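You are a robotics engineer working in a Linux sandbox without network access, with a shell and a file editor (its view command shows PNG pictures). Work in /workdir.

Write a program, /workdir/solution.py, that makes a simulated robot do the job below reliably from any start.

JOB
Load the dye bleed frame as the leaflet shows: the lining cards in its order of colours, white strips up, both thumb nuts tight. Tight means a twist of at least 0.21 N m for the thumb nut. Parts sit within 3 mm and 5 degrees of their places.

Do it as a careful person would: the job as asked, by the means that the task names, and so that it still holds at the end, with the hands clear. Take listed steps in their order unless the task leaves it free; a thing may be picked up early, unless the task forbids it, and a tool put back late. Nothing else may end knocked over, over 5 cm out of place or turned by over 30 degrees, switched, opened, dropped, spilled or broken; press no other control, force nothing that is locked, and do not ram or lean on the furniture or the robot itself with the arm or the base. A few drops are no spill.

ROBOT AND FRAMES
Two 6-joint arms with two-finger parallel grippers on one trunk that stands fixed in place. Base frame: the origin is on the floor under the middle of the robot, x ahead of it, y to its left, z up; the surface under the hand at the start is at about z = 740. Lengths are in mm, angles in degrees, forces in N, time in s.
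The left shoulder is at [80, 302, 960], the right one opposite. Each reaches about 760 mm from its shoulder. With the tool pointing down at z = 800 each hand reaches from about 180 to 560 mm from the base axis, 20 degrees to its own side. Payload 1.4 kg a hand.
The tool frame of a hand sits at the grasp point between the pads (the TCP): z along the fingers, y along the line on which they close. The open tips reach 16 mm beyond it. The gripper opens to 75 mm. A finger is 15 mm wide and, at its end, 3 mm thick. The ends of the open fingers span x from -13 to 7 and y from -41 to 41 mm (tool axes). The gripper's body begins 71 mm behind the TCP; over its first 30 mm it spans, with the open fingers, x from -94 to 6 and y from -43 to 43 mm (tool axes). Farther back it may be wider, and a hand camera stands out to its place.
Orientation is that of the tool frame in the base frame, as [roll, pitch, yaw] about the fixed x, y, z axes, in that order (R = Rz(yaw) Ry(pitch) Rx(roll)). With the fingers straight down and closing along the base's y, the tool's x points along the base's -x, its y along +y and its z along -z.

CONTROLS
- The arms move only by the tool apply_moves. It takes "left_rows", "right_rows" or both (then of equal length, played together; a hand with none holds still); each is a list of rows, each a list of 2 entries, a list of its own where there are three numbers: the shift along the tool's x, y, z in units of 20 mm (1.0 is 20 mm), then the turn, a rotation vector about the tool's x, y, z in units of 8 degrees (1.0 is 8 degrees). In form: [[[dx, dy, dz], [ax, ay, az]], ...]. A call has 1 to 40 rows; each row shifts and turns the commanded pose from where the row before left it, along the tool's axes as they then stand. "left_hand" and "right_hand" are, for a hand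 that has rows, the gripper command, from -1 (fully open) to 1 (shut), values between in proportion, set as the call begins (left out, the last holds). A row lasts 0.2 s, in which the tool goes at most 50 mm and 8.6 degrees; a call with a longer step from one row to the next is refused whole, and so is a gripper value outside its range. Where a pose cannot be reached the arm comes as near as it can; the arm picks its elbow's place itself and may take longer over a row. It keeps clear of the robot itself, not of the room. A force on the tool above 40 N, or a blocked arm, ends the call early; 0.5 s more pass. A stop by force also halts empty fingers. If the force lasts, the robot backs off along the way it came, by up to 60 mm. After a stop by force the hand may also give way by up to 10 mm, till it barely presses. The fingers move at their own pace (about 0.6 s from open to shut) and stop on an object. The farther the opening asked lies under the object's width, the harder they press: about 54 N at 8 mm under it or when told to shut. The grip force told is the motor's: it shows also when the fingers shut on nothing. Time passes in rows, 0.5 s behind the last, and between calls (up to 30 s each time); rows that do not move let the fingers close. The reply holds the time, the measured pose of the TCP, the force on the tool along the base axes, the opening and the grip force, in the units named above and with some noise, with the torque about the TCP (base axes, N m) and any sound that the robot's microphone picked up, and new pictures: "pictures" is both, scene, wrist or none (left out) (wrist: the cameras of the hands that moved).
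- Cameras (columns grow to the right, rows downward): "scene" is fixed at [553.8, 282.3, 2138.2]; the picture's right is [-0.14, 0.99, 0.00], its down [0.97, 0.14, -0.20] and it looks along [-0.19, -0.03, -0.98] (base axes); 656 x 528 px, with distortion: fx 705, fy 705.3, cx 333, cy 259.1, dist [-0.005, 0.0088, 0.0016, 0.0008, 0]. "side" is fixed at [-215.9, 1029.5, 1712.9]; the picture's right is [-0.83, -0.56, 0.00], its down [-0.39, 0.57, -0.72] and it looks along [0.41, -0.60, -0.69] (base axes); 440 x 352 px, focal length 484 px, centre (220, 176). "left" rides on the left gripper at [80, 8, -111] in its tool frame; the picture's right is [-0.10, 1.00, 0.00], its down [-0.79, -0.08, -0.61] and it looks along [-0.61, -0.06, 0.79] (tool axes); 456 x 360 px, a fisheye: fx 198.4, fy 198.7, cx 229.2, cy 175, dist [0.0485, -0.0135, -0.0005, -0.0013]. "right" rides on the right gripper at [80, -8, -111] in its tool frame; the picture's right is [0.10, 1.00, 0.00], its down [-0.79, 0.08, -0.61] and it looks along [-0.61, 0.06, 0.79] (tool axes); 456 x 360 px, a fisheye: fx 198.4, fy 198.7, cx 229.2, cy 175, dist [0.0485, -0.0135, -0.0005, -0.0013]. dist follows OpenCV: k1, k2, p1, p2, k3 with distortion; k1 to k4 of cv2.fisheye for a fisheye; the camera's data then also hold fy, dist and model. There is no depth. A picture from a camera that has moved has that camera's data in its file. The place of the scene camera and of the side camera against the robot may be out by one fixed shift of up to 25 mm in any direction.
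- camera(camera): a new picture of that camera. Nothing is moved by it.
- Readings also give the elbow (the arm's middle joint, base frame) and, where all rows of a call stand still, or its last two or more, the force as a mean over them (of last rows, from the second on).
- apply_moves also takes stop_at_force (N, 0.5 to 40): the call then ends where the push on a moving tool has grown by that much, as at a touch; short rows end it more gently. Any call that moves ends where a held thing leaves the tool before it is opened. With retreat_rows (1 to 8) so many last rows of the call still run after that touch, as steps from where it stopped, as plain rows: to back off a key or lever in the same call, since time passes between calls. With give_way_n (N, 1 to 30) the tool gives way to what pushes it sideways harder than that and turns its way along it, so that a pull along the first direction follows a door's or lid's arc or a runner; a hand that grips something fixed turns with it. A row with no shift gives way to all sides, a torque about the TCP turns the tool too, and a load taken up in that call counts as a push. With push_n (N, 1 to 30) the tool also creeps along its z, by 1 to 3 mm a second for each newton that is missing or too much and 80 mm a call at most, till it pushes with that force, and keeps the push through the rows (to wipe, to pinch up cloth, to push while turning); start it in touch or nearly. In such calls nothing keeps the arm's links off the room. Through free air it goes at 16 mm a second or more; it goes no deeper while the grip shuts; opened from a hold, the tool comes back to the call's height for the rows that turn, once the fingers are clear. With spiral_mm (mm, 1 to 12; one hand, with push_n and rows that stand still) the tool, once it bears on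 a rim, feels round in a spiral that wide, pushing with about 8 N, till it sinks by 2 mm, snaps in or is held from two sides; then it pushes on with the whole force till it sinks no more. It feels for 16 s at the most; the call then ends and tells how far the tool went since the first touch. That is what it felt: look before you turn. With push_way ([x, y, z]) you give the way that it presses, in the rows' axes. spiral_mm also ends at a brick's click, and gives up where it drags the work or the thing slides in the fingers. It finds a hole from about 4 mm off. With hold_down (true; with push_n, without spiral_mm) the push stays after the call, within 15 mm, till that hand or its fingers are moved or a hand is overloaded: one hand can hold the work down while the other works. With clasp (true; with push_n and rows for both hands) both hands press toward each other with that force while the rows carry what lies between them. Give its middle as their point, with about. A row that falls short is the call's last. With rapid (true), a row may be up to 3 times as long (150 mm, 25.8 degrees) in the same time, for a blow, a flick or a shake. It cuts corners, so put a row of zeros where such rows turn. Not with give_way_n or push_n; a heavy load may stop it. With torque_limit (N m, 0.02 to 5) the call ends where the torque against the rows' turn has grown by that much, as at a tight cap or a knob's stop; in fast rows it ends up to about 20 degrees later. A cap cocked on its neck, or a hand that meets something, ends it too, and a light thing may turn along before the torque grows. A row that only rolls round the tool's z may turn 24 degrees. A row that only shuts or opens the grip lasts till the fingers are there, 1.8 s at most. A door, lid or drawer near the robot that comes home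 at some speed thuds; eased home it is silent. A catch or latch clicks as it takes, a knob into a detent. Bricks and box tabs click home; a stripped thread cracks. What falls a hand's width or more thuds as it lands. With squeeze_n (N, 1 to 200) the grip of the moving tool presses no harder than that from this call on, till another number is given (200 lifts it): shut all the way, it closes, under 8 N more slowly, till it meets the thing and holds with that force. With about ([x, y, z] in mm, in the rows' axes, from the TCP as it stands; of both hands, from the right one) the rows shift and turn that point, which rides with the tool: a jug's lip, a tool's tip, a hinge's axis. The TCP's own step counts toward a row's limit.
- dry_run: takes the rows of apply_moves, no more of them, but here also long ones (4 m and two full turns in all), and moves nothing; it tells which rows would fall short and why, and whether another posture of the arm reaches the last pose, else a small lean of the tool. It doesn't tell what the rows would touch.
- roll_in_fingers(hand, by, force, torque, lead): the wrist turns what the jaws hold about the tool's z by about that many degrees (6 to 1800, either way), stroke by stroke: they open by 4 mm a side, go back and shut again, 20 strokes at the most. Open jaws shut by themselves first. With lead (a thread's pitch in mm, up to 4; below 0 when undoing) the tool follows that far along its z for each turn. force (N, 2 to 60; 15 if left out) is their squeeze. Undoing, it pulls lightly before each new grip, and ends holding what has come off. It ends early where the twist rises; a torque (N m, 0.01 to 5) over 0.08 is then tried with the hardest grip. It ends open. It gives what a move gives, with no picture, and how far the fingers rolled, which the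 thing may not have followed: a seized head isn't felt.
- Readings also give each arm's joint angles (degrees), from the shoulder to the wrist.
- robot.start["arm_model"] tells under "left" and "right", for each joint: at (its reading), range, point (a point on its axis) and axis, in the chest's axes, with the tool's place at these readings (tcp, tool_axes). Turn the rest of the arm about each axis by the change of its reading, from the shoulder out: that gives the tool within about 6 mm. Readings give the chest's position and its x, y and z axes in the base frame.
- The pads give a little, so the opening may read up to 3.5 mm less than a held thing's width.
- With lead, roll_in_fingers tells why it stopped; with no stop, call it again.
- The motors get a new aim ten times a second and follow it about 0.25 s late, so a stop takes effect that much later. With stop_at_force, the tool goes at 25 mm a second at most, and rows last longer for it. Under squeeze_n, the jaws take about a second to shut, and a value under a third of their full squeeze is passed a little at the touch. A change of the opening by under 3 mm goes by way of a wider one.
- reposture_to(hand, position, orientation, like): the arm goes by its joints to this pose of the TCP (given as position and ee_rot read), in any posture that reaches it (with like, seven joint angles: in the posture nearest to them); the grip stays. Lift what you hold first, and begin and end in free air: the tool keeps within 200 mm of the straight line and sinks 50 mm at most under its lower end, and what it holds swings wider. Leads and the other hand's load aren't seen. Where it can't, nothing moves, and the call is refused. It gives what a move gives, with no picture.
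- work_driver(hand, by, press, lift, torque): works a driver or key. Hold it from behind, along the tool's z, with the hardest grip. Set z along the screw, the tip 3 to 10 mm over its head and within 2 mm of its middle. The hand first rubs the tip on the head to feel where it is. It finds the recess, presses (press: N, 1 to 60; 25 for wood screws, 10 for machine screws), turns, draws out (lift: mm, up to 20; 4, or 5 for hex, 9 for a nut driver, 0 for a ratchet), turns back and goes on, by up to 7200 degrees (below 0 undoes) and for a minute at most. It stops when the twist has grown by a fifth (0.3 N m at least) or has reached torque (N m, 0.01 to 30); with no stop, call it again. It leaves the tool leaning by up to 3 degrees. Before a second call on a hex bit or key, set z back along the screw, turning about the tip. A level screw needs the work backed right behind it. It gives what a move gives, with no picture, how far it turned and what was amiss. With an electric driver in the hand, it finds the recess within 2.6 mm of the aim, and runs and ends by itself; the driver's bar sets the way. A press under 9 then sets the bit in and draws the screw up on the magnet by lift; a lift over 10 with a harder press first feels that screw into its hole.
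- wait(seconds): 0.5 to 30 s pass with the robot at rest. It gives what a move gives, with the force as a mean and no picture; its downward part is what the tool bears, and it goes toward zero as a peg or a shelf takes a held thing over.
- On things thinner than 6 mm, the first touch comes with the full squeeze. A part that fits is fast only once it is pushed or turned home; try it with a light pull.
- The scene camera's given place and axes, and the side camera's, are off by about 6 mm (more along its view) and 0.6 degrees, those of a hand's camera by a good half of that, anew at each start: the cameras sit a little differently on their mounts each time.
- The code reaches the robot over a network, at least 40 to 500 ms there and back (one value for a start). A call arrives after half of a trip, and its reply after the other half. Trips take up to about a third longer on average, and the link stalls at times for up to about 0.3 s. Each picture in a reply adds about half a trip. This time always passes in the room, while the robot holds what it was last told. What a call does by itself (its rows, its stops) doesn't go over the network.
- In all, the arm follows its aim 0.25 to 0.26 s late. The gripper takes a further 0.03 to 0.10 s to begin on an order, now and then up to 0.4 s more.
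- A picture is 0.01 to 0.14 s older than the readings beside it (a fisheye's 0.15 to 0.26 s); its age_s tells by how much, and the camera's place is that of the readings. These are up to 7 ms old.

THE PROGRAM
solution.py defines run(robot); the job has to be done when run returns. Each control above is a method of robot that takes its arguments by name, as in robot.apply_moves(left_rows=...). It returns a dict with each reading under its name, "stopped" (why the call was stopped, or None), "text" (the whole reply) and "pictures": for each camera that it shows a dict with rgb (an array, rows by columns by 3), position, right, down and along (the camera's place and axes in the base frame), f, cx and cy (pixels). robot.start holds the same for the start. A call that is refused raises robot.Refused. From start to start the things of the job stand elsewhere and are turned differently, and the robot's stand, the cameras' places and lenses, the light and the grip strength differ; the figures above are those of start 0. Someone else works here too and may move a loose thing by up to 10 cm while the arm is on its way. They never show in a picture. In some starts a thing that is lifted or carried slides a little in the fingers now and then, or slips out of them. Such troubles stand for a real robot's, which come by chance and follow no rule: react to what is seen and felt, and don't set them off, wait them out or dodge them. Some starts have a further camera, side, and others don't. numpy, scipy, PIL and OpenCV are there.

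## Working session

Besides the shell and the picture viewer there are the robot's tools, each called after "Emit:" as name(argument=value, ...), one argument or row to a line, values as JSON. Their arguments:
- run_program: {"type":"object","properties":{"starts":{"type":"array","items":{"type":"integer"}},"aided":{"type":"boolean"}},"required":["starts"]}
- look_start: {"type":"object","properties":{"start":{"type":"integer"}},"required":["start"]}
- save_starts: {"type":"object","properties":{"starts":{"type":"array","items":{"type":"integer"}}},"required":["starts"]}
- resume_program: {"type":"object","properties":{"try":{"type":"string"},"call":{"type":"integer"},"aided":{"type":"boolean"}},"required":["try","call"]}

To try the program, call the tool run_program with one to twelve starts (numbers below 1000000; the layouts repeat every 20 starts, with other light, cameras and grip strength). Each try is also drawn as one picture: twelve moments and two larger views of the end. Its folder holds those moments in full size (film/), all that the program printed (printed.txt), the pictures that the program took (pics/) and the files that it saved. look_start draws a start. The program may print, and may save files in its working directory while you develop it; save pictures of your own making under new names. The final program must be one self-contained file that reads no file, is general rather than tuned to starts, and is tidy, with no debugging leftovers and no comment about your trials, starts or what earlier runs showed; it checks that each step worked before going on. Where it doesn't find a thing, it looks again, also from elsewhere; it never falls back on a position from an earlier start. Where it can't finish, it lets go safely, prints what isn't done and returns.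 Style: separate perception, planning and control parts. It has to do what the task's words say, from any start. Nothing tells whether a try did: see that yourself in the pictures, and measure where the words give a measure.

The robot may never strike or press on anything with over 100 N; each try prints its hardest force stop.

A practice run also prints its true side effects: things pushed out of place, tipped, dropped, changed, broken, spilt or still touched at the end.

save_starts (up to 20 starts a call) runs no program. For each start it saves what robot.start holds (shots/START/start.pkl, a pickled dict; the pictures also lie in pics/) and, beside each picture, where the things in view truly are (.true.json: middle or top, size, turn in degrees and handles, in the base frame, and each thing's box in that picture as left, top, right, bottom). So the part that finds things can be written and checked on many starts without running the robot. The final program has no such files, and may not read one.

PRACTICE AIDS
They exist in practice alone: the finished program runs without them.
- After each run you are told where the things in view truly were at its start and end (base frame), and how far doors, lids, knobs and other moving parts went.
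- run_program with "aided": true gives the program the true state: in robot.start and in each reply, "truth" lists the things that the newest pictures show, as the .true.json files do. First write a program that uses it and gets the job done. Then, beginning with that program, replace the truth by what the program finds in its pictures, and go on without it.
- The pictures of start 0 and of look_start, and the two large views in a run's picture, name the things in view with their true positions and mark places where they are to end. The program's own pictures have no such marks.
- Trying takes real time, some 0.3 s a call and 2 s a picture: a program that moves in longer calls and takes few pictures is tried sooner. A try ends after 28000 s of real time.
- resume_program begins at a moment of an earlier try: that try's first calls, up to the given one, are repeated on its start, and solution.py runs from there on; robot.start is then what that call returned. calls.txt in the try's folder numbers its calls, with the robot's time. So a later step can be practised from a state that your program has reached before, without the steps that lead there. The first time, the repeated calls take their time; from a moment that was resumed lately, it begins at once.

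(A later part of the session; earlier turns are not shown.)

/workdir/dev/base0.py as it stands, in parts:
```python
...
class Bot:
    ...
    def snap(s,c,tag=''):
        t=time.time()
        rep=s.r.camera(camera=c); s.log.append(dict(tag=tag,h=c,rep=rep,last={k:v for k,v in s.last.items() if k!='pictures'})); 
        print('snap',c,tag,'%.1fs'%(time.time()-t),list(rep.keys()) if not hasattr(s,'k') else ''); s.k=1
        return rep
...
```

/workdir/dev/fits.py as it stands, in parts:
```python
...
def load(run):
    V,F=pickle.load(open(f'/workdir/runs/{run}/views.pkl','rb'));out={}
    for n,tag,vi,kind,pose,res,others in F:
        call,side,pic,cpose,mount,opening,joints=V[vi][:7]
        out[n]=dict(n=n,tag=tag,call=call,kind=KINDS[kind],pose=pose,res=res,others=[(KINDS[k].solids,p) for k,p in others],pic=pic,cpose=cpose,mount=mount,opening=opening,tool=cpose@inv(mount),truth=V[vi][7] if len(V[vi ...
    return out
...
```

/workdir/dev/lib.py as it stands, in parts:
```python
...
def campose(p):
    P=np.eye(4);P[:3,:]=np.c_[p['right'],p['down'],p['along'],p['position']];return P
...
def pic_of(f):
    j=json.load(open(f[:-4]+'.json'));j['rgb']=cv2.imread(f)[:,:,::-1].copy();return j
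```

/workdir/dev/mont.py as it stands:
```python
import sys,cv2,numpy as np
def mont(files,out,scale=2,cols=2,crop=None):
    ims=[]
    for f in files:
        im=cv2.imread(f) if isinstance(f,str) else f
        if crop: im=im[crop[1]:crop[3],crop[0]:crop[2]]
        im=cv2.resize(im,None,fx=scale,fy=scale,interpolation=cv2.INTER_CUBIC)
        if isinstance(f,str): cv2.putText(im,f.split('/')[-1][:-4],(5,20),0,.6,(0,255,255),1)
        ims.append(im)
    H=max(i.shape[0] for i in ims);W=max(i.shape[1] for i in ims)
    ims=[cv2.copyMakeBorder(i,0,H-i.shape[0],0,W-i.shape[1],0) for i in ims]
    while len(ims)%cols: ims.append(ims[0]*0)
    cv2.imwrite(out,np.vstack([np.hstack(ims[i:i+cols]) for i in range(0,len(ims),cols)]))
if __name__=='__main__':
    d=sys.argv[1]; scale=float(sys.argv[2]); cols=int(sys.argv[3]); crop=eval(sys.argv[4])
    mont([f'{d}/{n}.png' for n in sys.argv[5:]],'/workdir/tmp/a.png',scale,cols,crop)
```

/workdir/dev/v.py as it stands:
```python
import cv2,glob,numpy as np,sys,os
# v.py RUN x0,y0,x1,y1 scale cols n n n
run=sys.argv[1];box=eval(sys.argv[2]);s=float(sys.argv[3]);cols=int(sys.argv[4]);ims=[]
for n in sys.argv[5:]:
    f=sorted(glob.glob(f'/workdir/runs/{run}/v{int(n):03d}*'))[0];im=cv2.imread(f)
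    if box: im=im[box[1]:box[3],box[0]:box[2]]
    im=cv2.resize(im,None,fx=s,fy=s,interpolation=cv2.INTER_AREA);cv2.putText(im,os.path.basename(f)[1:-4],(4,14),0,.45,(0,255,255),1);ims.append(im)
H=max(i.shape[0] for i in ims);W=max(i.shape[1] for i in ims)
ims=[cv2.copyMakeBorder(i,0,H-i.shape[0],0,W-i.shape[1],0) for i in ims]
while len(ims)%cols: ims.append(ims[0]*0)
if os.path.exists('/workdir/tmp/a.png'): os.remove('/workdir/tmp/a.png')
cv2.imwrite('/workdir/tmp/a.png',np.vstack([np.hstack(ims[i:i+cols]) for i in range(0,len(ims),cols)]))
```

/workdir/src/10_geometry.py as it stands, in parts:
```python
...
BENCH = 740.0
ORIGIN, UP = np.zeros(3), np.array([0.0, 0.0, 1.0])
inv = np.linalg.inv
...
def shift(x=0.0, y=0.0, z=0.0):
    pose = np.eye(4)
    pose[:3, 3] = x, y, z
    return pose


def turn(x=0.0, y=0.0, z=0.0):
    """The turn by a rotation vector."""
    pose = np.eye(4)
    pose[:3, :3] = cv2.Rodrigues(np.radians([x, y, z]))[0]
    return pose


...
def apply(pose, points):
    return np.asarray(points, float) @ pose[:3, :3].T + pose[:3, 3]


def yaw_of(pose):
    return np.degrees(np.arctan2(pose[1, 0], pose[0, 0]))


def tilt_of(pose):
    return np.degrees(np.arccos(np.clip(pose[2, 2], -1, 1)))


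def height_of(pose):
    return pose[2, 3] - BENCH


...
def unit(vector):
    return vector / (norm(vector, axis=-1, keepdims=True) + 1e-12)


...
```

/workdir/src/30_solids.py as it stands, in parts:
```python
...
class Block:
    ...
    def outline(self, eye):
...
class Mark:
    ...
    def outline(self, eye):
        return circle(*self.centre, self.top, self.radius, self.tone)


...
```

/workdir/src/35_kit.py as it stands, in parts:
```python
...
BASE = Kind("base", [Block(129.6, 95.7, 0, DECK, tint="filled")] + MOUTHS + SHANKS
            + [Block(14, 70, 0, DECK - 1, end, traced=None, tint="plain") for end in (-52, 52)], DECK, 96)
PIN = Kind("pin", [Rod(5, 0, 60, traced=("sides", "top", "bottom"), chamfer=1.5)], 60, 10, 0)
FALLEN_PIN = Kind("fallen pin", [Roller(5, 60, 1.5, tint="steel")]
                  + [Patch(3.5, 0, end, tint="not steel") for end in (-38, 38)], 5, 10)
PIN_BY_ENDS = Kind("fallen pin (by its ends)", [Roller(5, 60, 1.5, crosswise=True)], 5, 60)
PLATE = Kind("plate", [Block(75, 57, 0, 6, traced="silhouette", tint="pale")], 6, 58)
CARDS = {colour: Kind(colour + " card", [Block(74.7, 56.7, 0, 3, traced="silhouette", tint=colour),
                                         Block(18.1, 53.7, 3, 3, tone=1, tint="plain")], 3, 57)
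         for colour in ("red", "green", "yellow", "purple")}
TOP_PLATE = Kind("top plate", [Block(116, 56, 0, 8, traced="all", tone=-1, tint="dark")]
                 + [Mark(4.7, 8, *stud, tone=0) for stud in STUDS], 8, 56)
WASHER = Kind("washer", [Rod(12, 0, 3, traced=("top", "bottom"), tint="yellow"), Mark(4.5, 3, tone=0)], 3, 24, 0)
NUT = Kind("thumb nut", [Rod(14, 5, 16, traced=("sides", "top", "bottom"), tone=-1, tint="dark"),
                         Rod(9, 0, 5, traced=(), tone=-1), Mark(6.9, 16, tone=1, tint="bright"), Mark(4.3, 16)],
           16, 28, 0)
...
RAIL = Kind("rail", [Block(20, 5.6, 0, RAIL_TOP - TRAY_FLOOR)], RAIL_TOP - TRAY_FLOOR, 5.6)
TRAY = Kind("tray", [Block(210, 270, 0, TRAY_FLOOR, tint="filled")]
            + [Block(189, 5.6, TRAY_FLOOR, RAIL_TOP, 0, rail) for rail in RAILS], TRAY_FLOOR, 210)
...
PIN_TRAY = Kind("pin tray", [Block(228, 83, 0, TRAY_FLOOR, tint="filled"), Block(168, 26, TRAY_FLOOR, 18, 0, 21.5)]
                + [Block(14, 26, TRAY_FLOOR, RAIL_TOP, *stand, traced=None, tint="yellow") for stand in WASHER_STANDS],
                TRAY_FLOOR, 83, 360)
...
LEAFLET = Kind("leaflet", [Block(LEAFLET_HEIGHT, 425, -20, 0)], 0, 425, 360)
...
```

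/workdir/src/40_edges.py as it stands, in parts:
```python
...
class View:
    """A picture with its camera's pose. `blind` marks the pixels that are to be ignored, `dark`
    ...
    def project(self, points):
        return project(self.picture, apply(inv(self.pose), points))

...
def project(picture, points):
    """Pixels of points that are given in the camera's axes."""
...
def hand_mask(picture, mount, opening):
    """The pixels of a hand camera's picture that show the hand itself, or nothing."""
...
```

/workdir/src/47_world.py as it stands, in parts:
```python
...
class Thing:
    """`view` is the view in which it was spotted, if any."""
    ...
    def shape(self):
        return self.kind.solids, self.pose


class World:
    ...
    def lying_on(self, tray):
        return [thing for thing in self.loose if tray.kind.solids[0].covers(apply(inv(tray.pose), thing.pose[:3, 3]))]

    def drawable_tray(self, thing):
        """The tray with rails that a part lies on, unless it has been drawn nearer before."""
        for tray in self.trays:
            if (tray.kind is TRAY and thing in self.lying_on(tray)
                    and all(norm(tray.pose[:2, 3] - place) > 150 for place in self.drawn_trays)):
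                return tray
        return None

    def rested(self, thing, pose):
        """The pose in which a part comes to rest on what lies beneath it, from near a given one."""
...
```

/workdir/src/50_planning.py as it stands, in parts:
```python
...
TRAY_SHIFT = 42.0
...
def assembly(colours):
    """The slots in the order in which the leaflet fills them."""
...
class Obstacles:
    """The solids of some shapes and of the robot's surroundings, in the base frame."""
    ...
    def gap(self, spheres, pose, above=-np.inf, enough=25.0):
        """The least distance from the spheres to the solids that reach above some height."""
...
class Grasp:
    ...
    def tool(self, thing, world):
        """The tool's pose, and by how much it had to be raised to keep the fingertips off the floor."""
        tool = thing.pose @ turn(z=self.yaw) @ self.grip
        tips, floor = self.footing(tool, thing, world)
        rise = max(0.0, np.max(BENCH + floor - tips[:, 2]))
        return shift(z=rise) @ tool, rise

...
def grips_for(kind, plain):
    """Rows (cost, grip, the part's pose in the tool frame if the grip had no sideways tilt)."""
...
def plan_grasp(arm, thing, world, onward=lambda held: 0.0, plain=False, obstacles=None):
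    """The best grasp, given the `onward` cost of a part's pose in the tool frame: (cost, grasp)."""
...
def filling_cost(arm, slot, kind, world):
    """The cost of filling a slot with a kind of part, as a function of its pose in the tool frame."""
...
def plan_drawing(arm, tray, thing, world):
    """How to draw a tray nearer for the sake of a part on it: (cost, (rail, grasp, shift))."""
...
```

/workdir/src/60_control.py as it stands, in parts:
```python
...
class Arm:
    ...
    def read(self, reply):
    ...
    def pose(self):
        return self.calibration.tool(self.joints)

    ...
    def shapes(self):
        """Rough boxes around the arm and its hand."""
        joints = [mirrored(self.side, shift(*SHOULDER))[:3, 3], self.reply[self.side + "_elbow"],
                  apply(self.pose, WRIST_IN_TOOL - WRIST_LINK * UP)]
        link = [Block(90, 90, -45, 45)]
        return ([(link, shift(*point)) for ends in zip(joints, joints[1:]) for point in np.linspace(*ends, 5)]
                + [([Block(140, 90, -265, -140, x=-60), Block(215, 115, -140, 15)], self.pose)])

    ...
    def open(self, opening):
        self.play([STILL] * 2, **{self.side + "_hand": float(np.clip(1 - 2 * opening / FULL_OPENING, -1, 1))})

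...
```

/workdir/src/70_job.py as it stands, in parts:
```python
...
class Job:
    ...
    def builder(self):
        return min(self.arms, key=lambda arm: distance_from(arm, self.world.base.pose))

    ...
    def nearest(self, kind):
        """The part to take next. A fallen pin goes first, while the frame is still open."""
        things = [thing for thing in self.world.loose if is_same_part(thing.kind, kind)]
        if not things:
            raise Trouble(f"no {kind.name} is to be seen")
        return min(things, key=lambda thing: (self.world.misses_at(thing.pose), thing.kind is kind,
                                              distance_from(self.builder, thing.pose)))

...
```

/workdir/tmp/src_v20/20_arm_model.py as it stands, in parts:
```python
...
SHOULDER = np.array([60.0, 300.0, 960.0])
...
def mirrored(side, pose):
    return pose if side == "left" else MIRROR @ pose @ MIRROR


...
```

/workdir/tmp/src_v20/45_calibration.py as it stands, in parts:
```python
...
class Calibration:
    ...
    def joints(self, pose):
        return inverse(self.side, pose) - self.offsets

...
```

View /workdir/tmp/a.png

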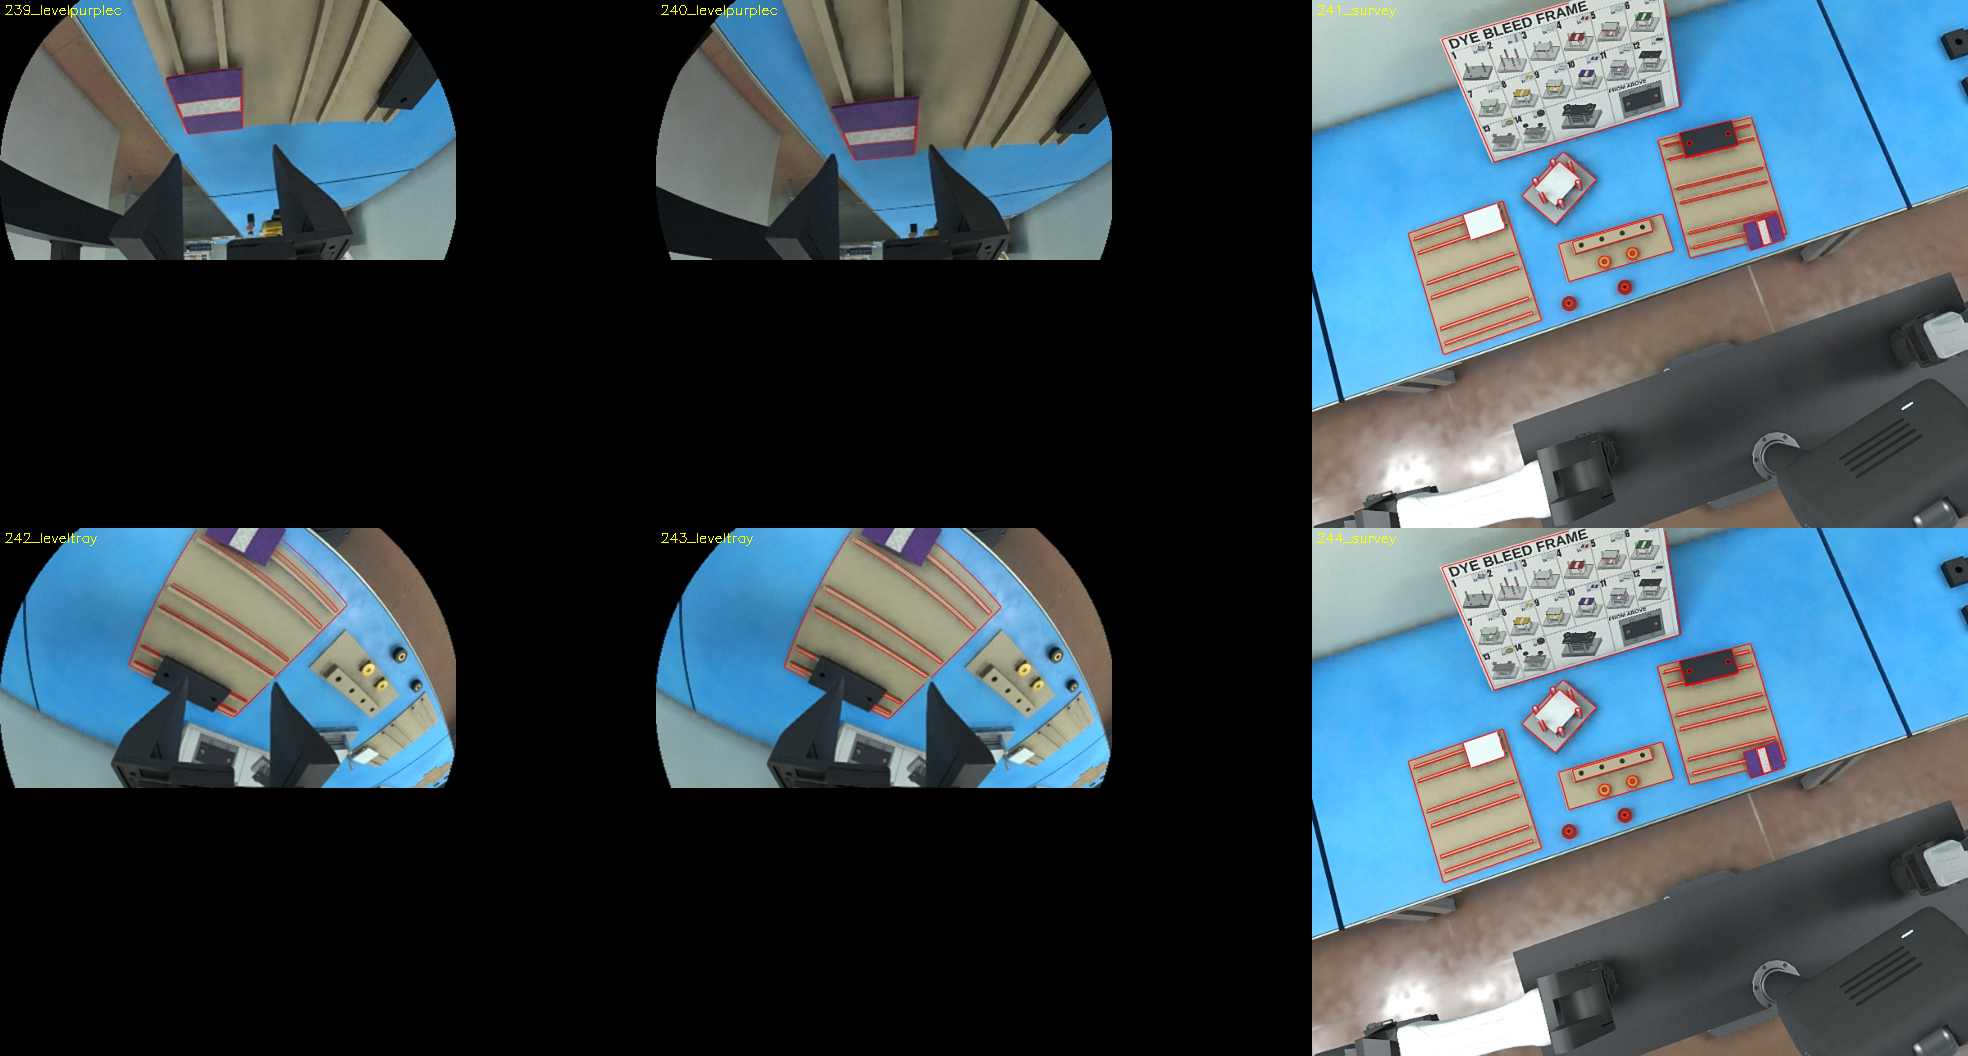

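```bash
cd /workdir && cat > dev/snap.py <<'EOF'
exec(open('/workdir/dev/lib.py').read())
KINDS={k.name:k for k in [BASE,PIN,FALLEN_PIN,PIN_BY_ENDS,PLATE,TOP_PLATE,WASHER,NUT,TRAY,PIN_TRAY,LEAFLET,RAIL]+list(CARDS.values())}
class R:
    start=start(0)
    class Refused(Exception): pass
def job(run,n):
    d=pickle.load(open(f'/workdir/runs/{run}/snap%02d.pkl'%n,'rb'));j=Job(R());w=j.world;T=lambda t:Thing(KINDS[t[0]],t[1])
    for a,s in zip(j.arms,d['arms']): a.calibration.__dict__.update(s.pop('cal'));a.__dict__.update(s)
    j.scene_error=d['err'];w.outline=d['outline'];w.leaflet=T(d['leaflet']);w.fixtures=[T(t) for t in d['fixtures']];w.loose=[T(t) for t in d['loose']];w.built=[(KINDS[k],s) for k,s in d['built']];w.full_sockets=d['sockets'];w.drawn_trays=d['drawn'];j.call=d['call']
    return j
SLOTS=assembly(list(CARDS))
def describe(g):
    t=g.grip[:3,:3];return 'yaw %.0f lean %.0f side %.0f off %.0f'%(g.yaw,np.degrees(np.arcsin(t[0,2])),np.degrees(np.arcsin(t[2,1])),g.grip[0,3])
def view_of(v):
    return View(v[2],v[3],hand_mask(v[2],v[4],v[5]))
def views(run): return pickle.load(open(f'/workdir/runs/{run}/views.pkl','rb'))
EOF
python3 - <<'EOF'
exec(open('/workdir/dev/snap.py').read())
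for run,n in (('022_start4',11),('022_start16',11),('022_start3',9)):
    j=job(run,n);s=SLOTS[n];th=j.nearest(s.kind);on=filling_cost(j.builder,s,th.kind,j.world)
    c,g=plan_grasp(j.builder,th,j.world,on);print(run,c,min(cost + on(held) for cost, _, held in grips_for(th.kind, True)),describe(g),j.builder.calibration.joints(g.tool(th,j.world)[0]),j.call)
EOF
grep -h "settle False" runs/022_start*/out.txt | wc -l;  grep "settle False" runs/022_start*/out.txt | cut -c9-130 | head -50
```

```text
022_start4 2.8773298444062254 1.4411547627262529 yaw 180 lean 30 side 0 off -4 [ 48.46  67.56  50.15  42.06  67.83 -39.53] 488
022_start16 3.4904857220470373 1.2862417974768279 yaw 180 lean 25 side 0 off -3 [ 53.53  69.85  44.26  46.09  72.76 -36.31] 475
022_start3 2.323130202195112 0.8420765746227483 yaw 180 lean 20 side 0 off -2 [ 36.14  67.43  48.55  55.16  73.41 -52.61] 360
42
_start1/out.txt:1020.5 #610     settle False [ 1.44  1.83  2.17 -0.2  -0.15  0.22]
_start1/out.txt:1140.5 #677     settle False [-0.06  0.95 -1.08 -0.76  0.02 -0.01]
_start1/out.txt:1549.5 #924     settle False [ 1.53 -0.67 -0.12 -0.31 -0.27  0.16]
_start1/out.txt:1793.4 #1067     settle False [-1.41  0.25  1.57  0.48  0.25  0.8 ]
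_start1/out.txt:2106.4 #1258     settle False [-1.31  0.08  1.69 -0.36  0.   -0.73]
_start12/out.txt: 345.8 #222     settle False [-0.58 -0.82 -0.31  0.13  0.36  0.46]
_start12/out.txt: 773.9 #508     settle False [-1.3  -0.39  3.84  0.28  0.24  0.11]
_start12/out.txt: 939.7 #607     settle False [ 0.2  -0.07  3.86  0.23 -0.08 -0.96]
_start12/out.txt: 951.4 #618     settle False [ 0.19 -0.29  4.71  0.28 -0.02 -0.56]
_start12/out.txt: 978.8 #641     settle False [-0.54 -0.7   2.88  0.4  -0.08  0.67]
_start12/out.txt: 990.6 #652     settle False [ 0.34 -0.16  3.02  0.07 -0.03 -0.26]
_start12/out.txt:1058.7 #710     settle False [ 0.11  0.64  3.52 -0.13 -0.24  0.21]
_start12/out.txt:1070.6 #721     settle False [-0.27  0.03  3.52 -0.13  0.02  0.1 ]
_start12/out.txt:1210.2 #820     settle False [ 1.45 -0.02  1.49  0.68 -0.52 -0.04]
_start12/out.txt:1279.7 #881     settle False [ 1.47  0.09 -0.29 -0.02 -0.43  0.01]
_start12/out.txt:1587.7 #1071     settle False [-0.54 -0.29  2.52 -0.45  0.34  0.23]
_start13/out.txt: 166.7 #73     settle False [-0.22  1.37  2.22 -0.14  0.06  0.46]
_start13/out.txt: 366.6 #201     settle False [-0.34  0.07  0.31  1.3  -2.17 -0.33]
_start13/out.txt: 979.4 #611     settle False [-1.2  -0.51 -0.72  0.39  0.68  0.1 ]
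_start13/out.txt: 992.9 #622     settle False [-0.87 -0.58 -0.36 -0.11  0.48 -0.16]
_start13/out.txt:1175.6 #740     settle False [ 1.07  0.58  2.32  0.33 -0.22  0.26]
_start13/out.txt:1189.3 #751     settle False [ 1.34 -0.06  2.46  0.2  -0.14  0.42]
_start13/out.txt:1402.7 #883     settle False [-1.59  0.17  0.46 -0.5   0.26 -0.11]
_start16/out.txt: 490.8 #289     settle False [-0.73 -0.95  1.21  0.26 -0.08  0.91]
_start16/out.txt: 778.3 #486     settle False [ 1.15  0.16 -3.52  4.79  4.28 -2.15]
_start19/out.txt: 589.2 #255     settle False [ 1.56 -0.73  4.99 -0.17  0.85  0.22]
_start19/out.txt: 611.0 #267     settle False [ 5.69 -0.22 -2.85  0.09 -0.33 -0.06]
_start19/out.txt:1181.4 #610     settle False [-1.86  0.43 -3.81  0.05  1.04  0.38]
_start19/out.txt:1287.1 #670     settle False [ 1.62 -1.99  1.13 -1.    1.24  0.86]
_start19/out.txt:1305.1 #680     settle False [ 2.05 -1.58  2.64  0.17  0.29  0.31]
_start19/out.txt:1372.6 #721     settle False [ 0.82 -0.26  3.5   0.23  0.3   0.16]
_start19/out.txt:1386.6 #732     settle False [ 0.23 -0.27  3.76  0.45  0.33  0.06]
_start3/out.txt:1665.9 #959     settle False [-1.18  0.18  1.94  0.17 -0.61 -0.1 ]
_start4/out.txt: 741.0 #499     settle False [-0.58  0.54  0.81  3.72  3.29 -2.35]
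_start5/out.txt: 273.7 #128     settle False [ 1.2  -0.79  0.88  0.15  0.01  0.15]
_start6/out.txt: 705.5 #398     settle False [ 1.08  0.65  3.25 -2.74  7.63  4.31]
_start7/out.txt:1228.2 #678     settle False [-0.41  1.68  0.05 -0.11 -0.02 -0.29]
_start7/out.txt:1520.4 #821     settle False [-0.06  0.2   5.    0.42 -0.14  0.14]
_start7/out.txt:2572.8 #1404     settle False [-0.04 -0.2   4.17  0.07 -0.47 -0.3 ]
_start8/out.txt: 434.2 #261     settle False [-0.42 -0.77  1.29 -0.26  0.04 -0.05]
_start8/out.txt:1010.0 #662     settle False [ 1.13 -0.1  -0.1  -0.6  -0.01 -0.05]
_start8/out.txt:1532.3 #992     settle False [ 1.41 -1.05  0.96 -0.2  -0.15  0.12]
```

```bash
cd /workdir && python3 - <<'EOF'
exec(open('/workdir/dev/snap.py').read())
for run,n,ids in (('022_start4',11,(239,240)),('022_start16',11,(228,229))):
    j=job(run,n);s=SLOTS[n];th=j.nearest(s.kind);V,F=views(run)
    tray=j.world.drawable_tray(th);print('scene',apply(inv(tray.pose),th.pose[:3,3]))
    for f in F:
        if f[0] in ids: r=j.world.rested(th,f[5]);print(apply(inv(tray.pose),f[5][:3,3]),tilt_of(r),height_of(r))
    T=[t for t in V[-1][7]] if isinstance(V[-1][7],list) else V[-1][7]['things']
    print(tray.pose[:2,3],yaw_of(tray.pose),th.pose[:2,3])
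EOF
```

```text
scene [-56.53 100.59  12.  ]
[-59.39 109.47  16.7 ] 0.0 12.0
[-57.9  110.23  17.51] 16.22019369560279 10.545454545454504
[ 507.77 -112.04] 84.56757251568246 [ 402.28 -158.8 ]
scene [-56.57 104.34  12.  ]
[-62.32 109.29  17.09] 0.0 12.0
[-58.53 110.33  19.97] 16.23388898753035 10.92363636363632
[ 481.48 -123.27] 85.86618917639882 [ 373.34 -172.17]
```

```bash
cd /workdir && grep -A9 -m1 "FILL 12" runs/022_start9/out.txt | cut -c1-300; grep -B6 -m1 "purple card cannot" runs/022_start9/out.txt | cut -c1-200;  grep -B8 -m1 "pin is not where" runs/022_start5/out.txt | cut -c1-200; grep -A3 -m1 "pin is not where" runs/022_start5/out.txt | cut -c1-420; grep -B5 -A5 -m1 "top plate cannot" runs/022_start5/out.txt | cut -c1-300;  grep -A12 -m1 "FILL 14" runs/022_start5/out.txt | cut -c1-200
```

```text
 819.6 #545 === FILL 12 plate
 819.6 #545 DRAW left
 824.8 #547     level tray [ 1.44  0.11  1.56 -0.07 -0.28  0.05] sup 0.74 ev 324 z 1.6 v266
 824.8 #547     level tray [ 0.38  7.07  1.56 -0.07 -0.3  -1.18] sup 0.75 ev 325 z 1.6 v267
 824.8 #547 pick left plate [623.57 479.21 752.  ]
 824.8 #547 !!! TROUBLE the plate cannot be gripped
 831.9 #549 survey [('tray', 475, -74, 0), ('tray', 510, 499, 0), ('pin t', 447, 221, 0), ('base', 585, 181, 0), ('top p', 577, -71, 12), ('plate', 624, 477, 12), ('thumb', 330, 292, 0), ('thumb', 594, 309, 0), ('washe', 424, 191, 12)] v268
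 831.9 #550 === FILL 12 plate
 831.9 #550 DRAW left
 840.3 #552     level tray [-1.07 -4.48  0.48 -0.11 -0.27 -0.1 ] sup 0.89 ev 432 z 0.5 v269
 728.9 #482     level base [-0.07 -0.44  0.12  0.05  0.33  0.03] sup 0.84 ev 72 z 0.1 v232
 728.9 #482     seated plate [-0.71  1.88  0.16 -0.37 -2.7   0.39] sup 0.88 ev 45 z 45.3 v233
 728.9 #482 === FILL 11 purple card
 728.9 #482 pick left purple card [ 389.91 -129.7   752.  ]
 734.6 #485     level purple card [-3.79  7.92  3.45 -0.17  0.31  0.35] sup 0.54 ev 17 z 15.5 v234
 734.6 #485     level purple card [ 1.84 -0.3   3.76  0.29  0.27 -0.51] sup 0.75 ev 54 z 15.8 v235
 734.6 #485 !!! TROUBLE the purple card cannot be gripped
 225.3 #103   let go at [  27.07  -34.46    3.38   -0.3     0.08 -119.81] [-1.3  0.5  2.1]
 228.6 #106     level base [ 0.03 -0.58 -0.19 -0.01  0.39  0.09] sup 0.81 ev 126 z -0.2 v046
 228.6 #106     seated pin [-0.33 -0.78 -1.19 -0.34 -0.47  0.  ] sup 0.66 ev 5 z 2.4 v047
 228.6 #106 === FILL 2 pin
 228.6 #106 pick left pin [296.76 163.45 744.  ]
 234.6 #109     level pin [15.42  7.77 -0.89 -0.08  0.03  0.  ] sup 0.78 ev 16 z 3.1 v048
 236.7 #111     level pin [-11.86   0.66  -0.14  -0.3    0.11   0.  ] sup 0.59 ev 7 z 3.9 v049
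 239.0 #113     level pin [ 2.    0.93  1.5  -0.24  0.1  -0.  ] sup 0.51 ev 4 z 5.5 v050
 239.0 #113 !!! TROUBLE the pin is not where it was
 239.0 #113 !!! TROUBLE the pin is not where it was
 251.3 #116 survey [('tray', 377, -145, 0), ('tray', 402, 441, 0), ('base', 466, 127, 0), ('pin t', 274, 185, 0), ('red c', 371, -201, 12), ('green', 282, -79, 12), ('yello', 383, -90, 12), ('purpl', 270, -190, 12), ('top p', 477, -155, 12), ('plate', 497, 382, 12), ('plate', 396, 391, 12), ('plate', 406, 502, 12), ('plate', 305, 511, 12), ('plate', 295, 400, 12), ('thumb', 506, 264, 0), ('thumb', 356, 163, 0)] v051
 251.3 #117 === FILL 2 pin
 251.3 #117 pick left pin [297.85 119.72 744.  ]
 939.0 #606     held top plate [ 0.02 -0.03 -0.01  0.07  0.05 -0.  ] sup 0.70 ev 49 z 28.1 v306
 942.4 #609     settle True [ 0.07  0.58  0.58 -0.41  0.41  0.05]
 943.7 #610   let go at [-236.82  173.1    12.05    0.26    0.21   -5.94] [-0.7 -1.4  1.7]
 946.1 #612 pick left top plate [ 290.31 -107.11  752.  ]
 959.0 #616     level top plate [-8.85  9.04  4.54  0.35  0.65  0.88] sup 0.79 ev 61 z 16.5 v307
 959.0 #616 !!! TROUBLE the top plate cannot be gripped
 967.4 #618 survey [('tray', 382, -145, 0), ('tray', 406, 446, 0), ('base', 466, 127, 0), ('pin t', 278, 184, 0), ('top p', 283, -113, 12), ('thumb', 506, 264, 0), ('thumb', 356, 163, 0)] v308
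 967.4 #619 === FILL 13 top plate
 967.4 #619 pick left top plate [ 283.85 -113.48  752.  ]
 976.8 #621     level top plate [-2.27  4.35  4.45 -0.03  0.69 -3.99] sup 0.82 ev 72 z 16.4 v309
 979.2 #623     level top plate [ 0.39  0.27  4.15  0.28  0.72 -0.03] sup 0.73 ev 50 z 16.1 v310
1013.8 #651 === FILL 14 washer
1019.1 #654     level base [-1.98  0.6   0.05  0.12 -0.05 -0.07] sup 0.88 ev 71 z 0.1 v326
1019.1 #654     seated washer [ 3.18 -0.4  18.98 -0.31  0.36 -0.  ] sup 0.26 ev -6 z 87.1 v327
1019.1 #654   NOT FILLED
1022.7 #656     level base [ 2.48 -0.92 -1.55  0.39  0.12  0.26] sup 0.96 ev 81 z -1.6 v328
1022.7 #656     seated washer [-1.48 -1.77  7.91  0.05 -0.23 -0.  ] sup 0.19 ev -9 z 74.3 v329
1022.7 #656   NOT FILLED
1028.6 #658     level base [-3.16  1.09  0.04 -0.22  0.76 -0.49] sup 0.82 ev 69 z 0.0 v330
1028.6 #658     seated washer [ 1.2   0.29 -2.24 -0.06  0.02  0.  ] sup 0.16 ev -10 z 65.2 v331
1028.6 #658   NOT FILLED
1028.6 #658 RETRIEVE
1032.2 #660   seek washer [] v332
1043.2 #663   seek washer [array([270.02, 158.57]), array([269.88, 201.55])] v333
```

```bash
cd /workdir && python3 dev/v.py 022_start5 None 0.6 3 48 49 50 51 332 333
```

```text
(no output)
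```

View /workdir/tmp/a.png

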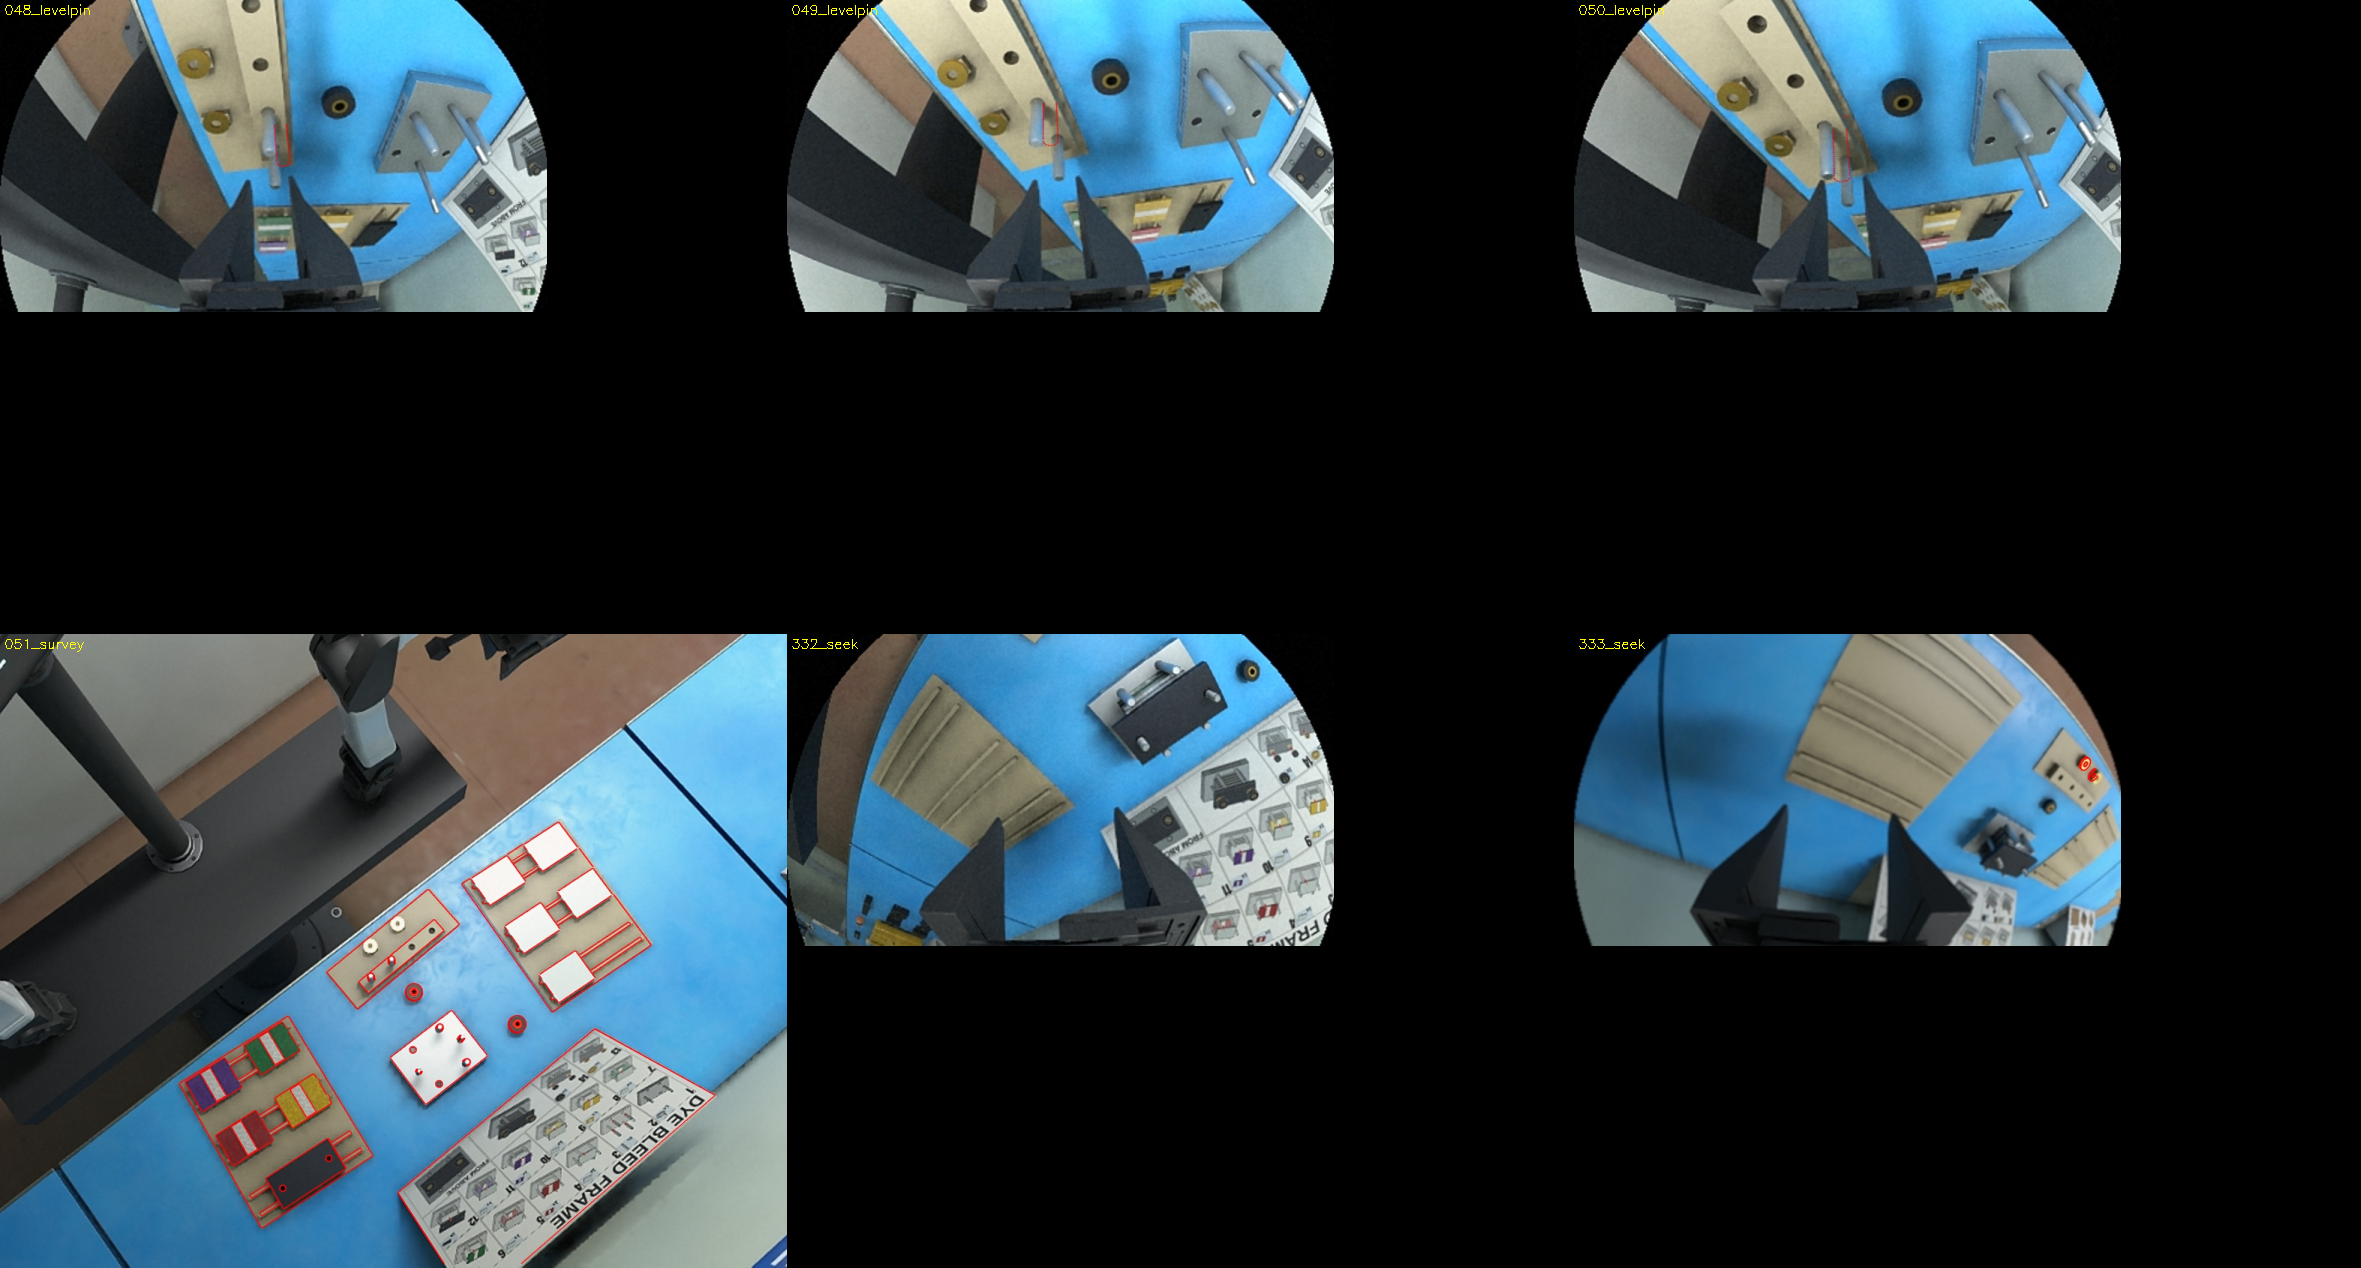

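```bash
cd /workdir && python3 - <<'EOF'
exec(open('/workdir/dev/snap.py').read())
j=job('022_start9',12);w=j.world;th=j.nearest(PLATE);tray=w.drawable_tray(th);arm=j.builder
print([(t.kind.name,t.pose[:3,3].round(),round(yaw_of(t.pose))) for t in w.fixtures+w.loose]);print(w.leaflet.pose[:3,3],w.outline.T)
riders = [tray] + w.lying_on(tray)
others = Obstacles([shape for shape in w.shapes() if not any(shape[1] is rider.pose for rider in riders)])
rim = np.insert(tray.kind.solids[0].outline(1000 * UP)[::4, :3], 3, 0, axis=1)
inward = mirrored(arm.side, shift(*SHOULDER))[:2, 3] - th.pose[:2, 3]
print(others.gap(rim,tray.pose,BENCH+1))
for angle in range(-60,61,15):
    draw = shift(*apply(turn(z=angle), np.r_[TRAY_SHIFT * unit(inward), 0]));print(angle,others.gap(rim, draw @ tray.pose, BENCH + 1),draw[:2,3])
print(plan_drawing(arm,tray,th,w))
EOF
grep -n "TROUBLE\|FILL\|RETR\|pick\|PUT\|from frame\|seek\|seated\|shut" runs/022_start19/out.txt | sed -n 1,200p | awk '/FILL 1 pin/{f=1} /FILL 4 /{f=0} f' | cut -d: -f2- | cut -c1-150
```

```text
[('tray', array([481., -75., 740.]), 92), ('tray', array([510., 500., 740.]), 107), ('pin tray', array([448., 221., 740.]), -87), ('base', array([586., 180., 740.]), 88), ('top plate', array([577., -72., 752.]), 92), ('plate', array([624., 478., 752.]), 107), ('thumb nut', array([330., 293., 740.]), 0), ('thumb nut', array([594., 309., 740.]), 0), ('washer', array([424., 191., 752.]), 0)]
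[765.75 188.   871.2 ] [[ 798.  794.  718.  502.  398.  318.  310.  310.  314.  470.  598.  634.  646.  702.  726.  746.  798.]
 [ 692.  696.  736.  848.  900.  900.   20. -384. -388. -408. -424. -424. -388. -212. -136.  -72.  448.]]
25.0
-60 25.0 [-30.96  28.38]
-45 25.0 [-37.25  19.4 ]
-30 25.0 [-41.    9.1]
-15 25.0 [-41.96  -1.83]
0 20.201434087175528 [-40.06 -12.62]
15 10.144066728126347 [-35.43 -22.56]
30 1.69079478962027 [-28.38 -30.96]
45 0.0 [-19.4  -37.25]
60 0.0 [ -9.1 -41. ]
(inf, None)
 129.4 #57 === FILL 1 pin
 129.4 #57 pick left pin [397.   255.57 744.  ]
 150.5 #66   shut 8.6 tips [42.58 42.45 45.26 45.12] [-2.  -0.2  0. ]
 156.6 #69 !!! TROUBLE the left arm was stopped: stopped in row 9 (left hand): the held thing left the tool; the commanded pose is now the measured on
 164.9 #74 === FILL 1 pin
 181.1 #77     seated pin [ 1.57  0.75 -2.89 -1.45 -0.13 -0.  ] sup 0.37 ev -1 z 0.2 v028
 181.1 #77   NOT FILLED
 185.4 #79     seated pin [ 0.58  1.08 -2.   -0.12 -0.78 -0.  ] sup 0.18 ev -8 z 1.8 v030
 185.4 #79   NOT FILLED
 191.9 #81     seated pin [ 1.21 -0.66 -2.   -0.61  0.3  -0.  ] sup 0.24 ev -5 z 1.0 v032
 191.9 #81   NOT FILLED
 231.5 #95 pick right fallen pin [ 480.26 -681.67  740.  ]
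 243.9 #98 !!! TROUBLE the fallen pin is not where it was
 252.4 #102 === FILL 1 pin
 269.1 #105     seated pin [ 1.09  1.03 -2.11  0.04  0.27 -0.  ] sup 0.39 ev -2 z 1.1 v043
 269.1 #105   NOT FILLED
 273.4 #107     seated pin [ 0.46  0.92 -0.76  0.49 -0.92 -0.  ] sup 0.20 ev -9 z 3.0 v045
 273.4 #107   NOT FILLED
 279.9 #109     seated pin [ 1.26 -0.69 -2.   -0.62  0.41 -0.  ] sup 0.22 ev -6 z 1.0 v047
 279.9 #109   NOT FILLED
 279.9 #109 pick right fallen pin [ 504.57 -707.81  740.  ]
 295.9 #115 !!! TROUBLE the fallen pin is not where it was
 304.7 #119 === FILL 1 pin
 321.2 #122     seated pin [ 1.22  1.04 -2.37 -0.44  0.23 -0.  ] sup 0.33 ev -2 z 0.7 v053
 321.2 #122   NOT FILLED
 325.6 #124     seated pin [ 0.8   0.87 -1.28  0.46  0.9   0.  ] sup 0.20 ev -9 z 2.3 v055
 325.6 #124   NOT FILLED
 332.2 #126     seated pin [ 1.23 -0.71 -2.   -0.48  0.28 -0.  ] sup 0.24 ev -4 z 1.1 v057
 332.2 #126   NOT FILLED
 332.2 #126 pick right fallen pin (by its ends) [ 505.57 -762.94  740.  ]
 346.2 #130 !!! TROUBLE the fallen pin (by its ends) is not where it was
 353.1 #133 === FILL 1 pin
 369.6 #136     seated pin [ 1.12  0.92 -1.77  1.05  0.86  0.  ] sup 0.47 ev 0 z 1.7 v061
 369.6 #136 === FILL 2 pin
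 369.6 #136 pick left fallen pin [ 590.46 -681.73  740.  ]
 369.6 #136 !!! TROUBLE the fallen pin cannot be gripped
 377.0 #139 === FILL 2 pin
 377.0 #139 pick left pin [396.22 211.63 744.  ]
 406.8 #149   shut 8.6 tips [43.32 43.3  47.71 47.7 ] [ 1.2 -0.9 -0.2]
 447.5 #175     seated pin [ 0.26 -0.17  0.01 -0.27 -0.25  0.  ] sup 0.94 ev 14 z 5.2 v074
 447.5 #175 === FILL 3 pin
 447.5 #175 pick left pin [395.57 167.64 744.  ]
 463.5 #184   shut 8.6 tips [43.89 43.89 48.2  48.21] [-0.4  0.1  2.6]
 492.5 #201     seated pin [-0.81 -0.19  1.37 -0.54  0.16  0.  ] sup 0.74 ev 7 z 6.3 v085
```

```bash
cd /workdir && python3 - <<'EOF'
exec(open('/workdir/dev/lib.py').read())
f=sorted(glob.glob('runs/022_start19/pics/*scene.png'))[2];p=pic_of(f);v=View(p,campose(p));u=v.project(np.array([437,257,755.]))
a=cv2.resize(cv2.getRectSubPix(p['rgb'][:,:,::-1],(120,120),tuple(map(float,u))),None,fx=3,fy=3,interpolation=cv2.INTER_CUBIC)
ims=[a]+[cv2.resize(cv2.imread(glob.glob('runs/022_start19/v%03d*'%n)[0]),None,fx=360/520,fy=360/520,interpolation=cv2.INTER_AREA) for n in (28,32)]
cv2.imwrite('tmp/a.png',np.hstack(ims))
V,F=pickle.load(open('runs/022_start19/views.pkl','rb'))
T=V[20][7];T=T['things'] if isinstance(T,dict) else T
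print([t for t in T if 'pin' in t['name'] and t['tilt']>5])
EOF
```

```text
[]
```

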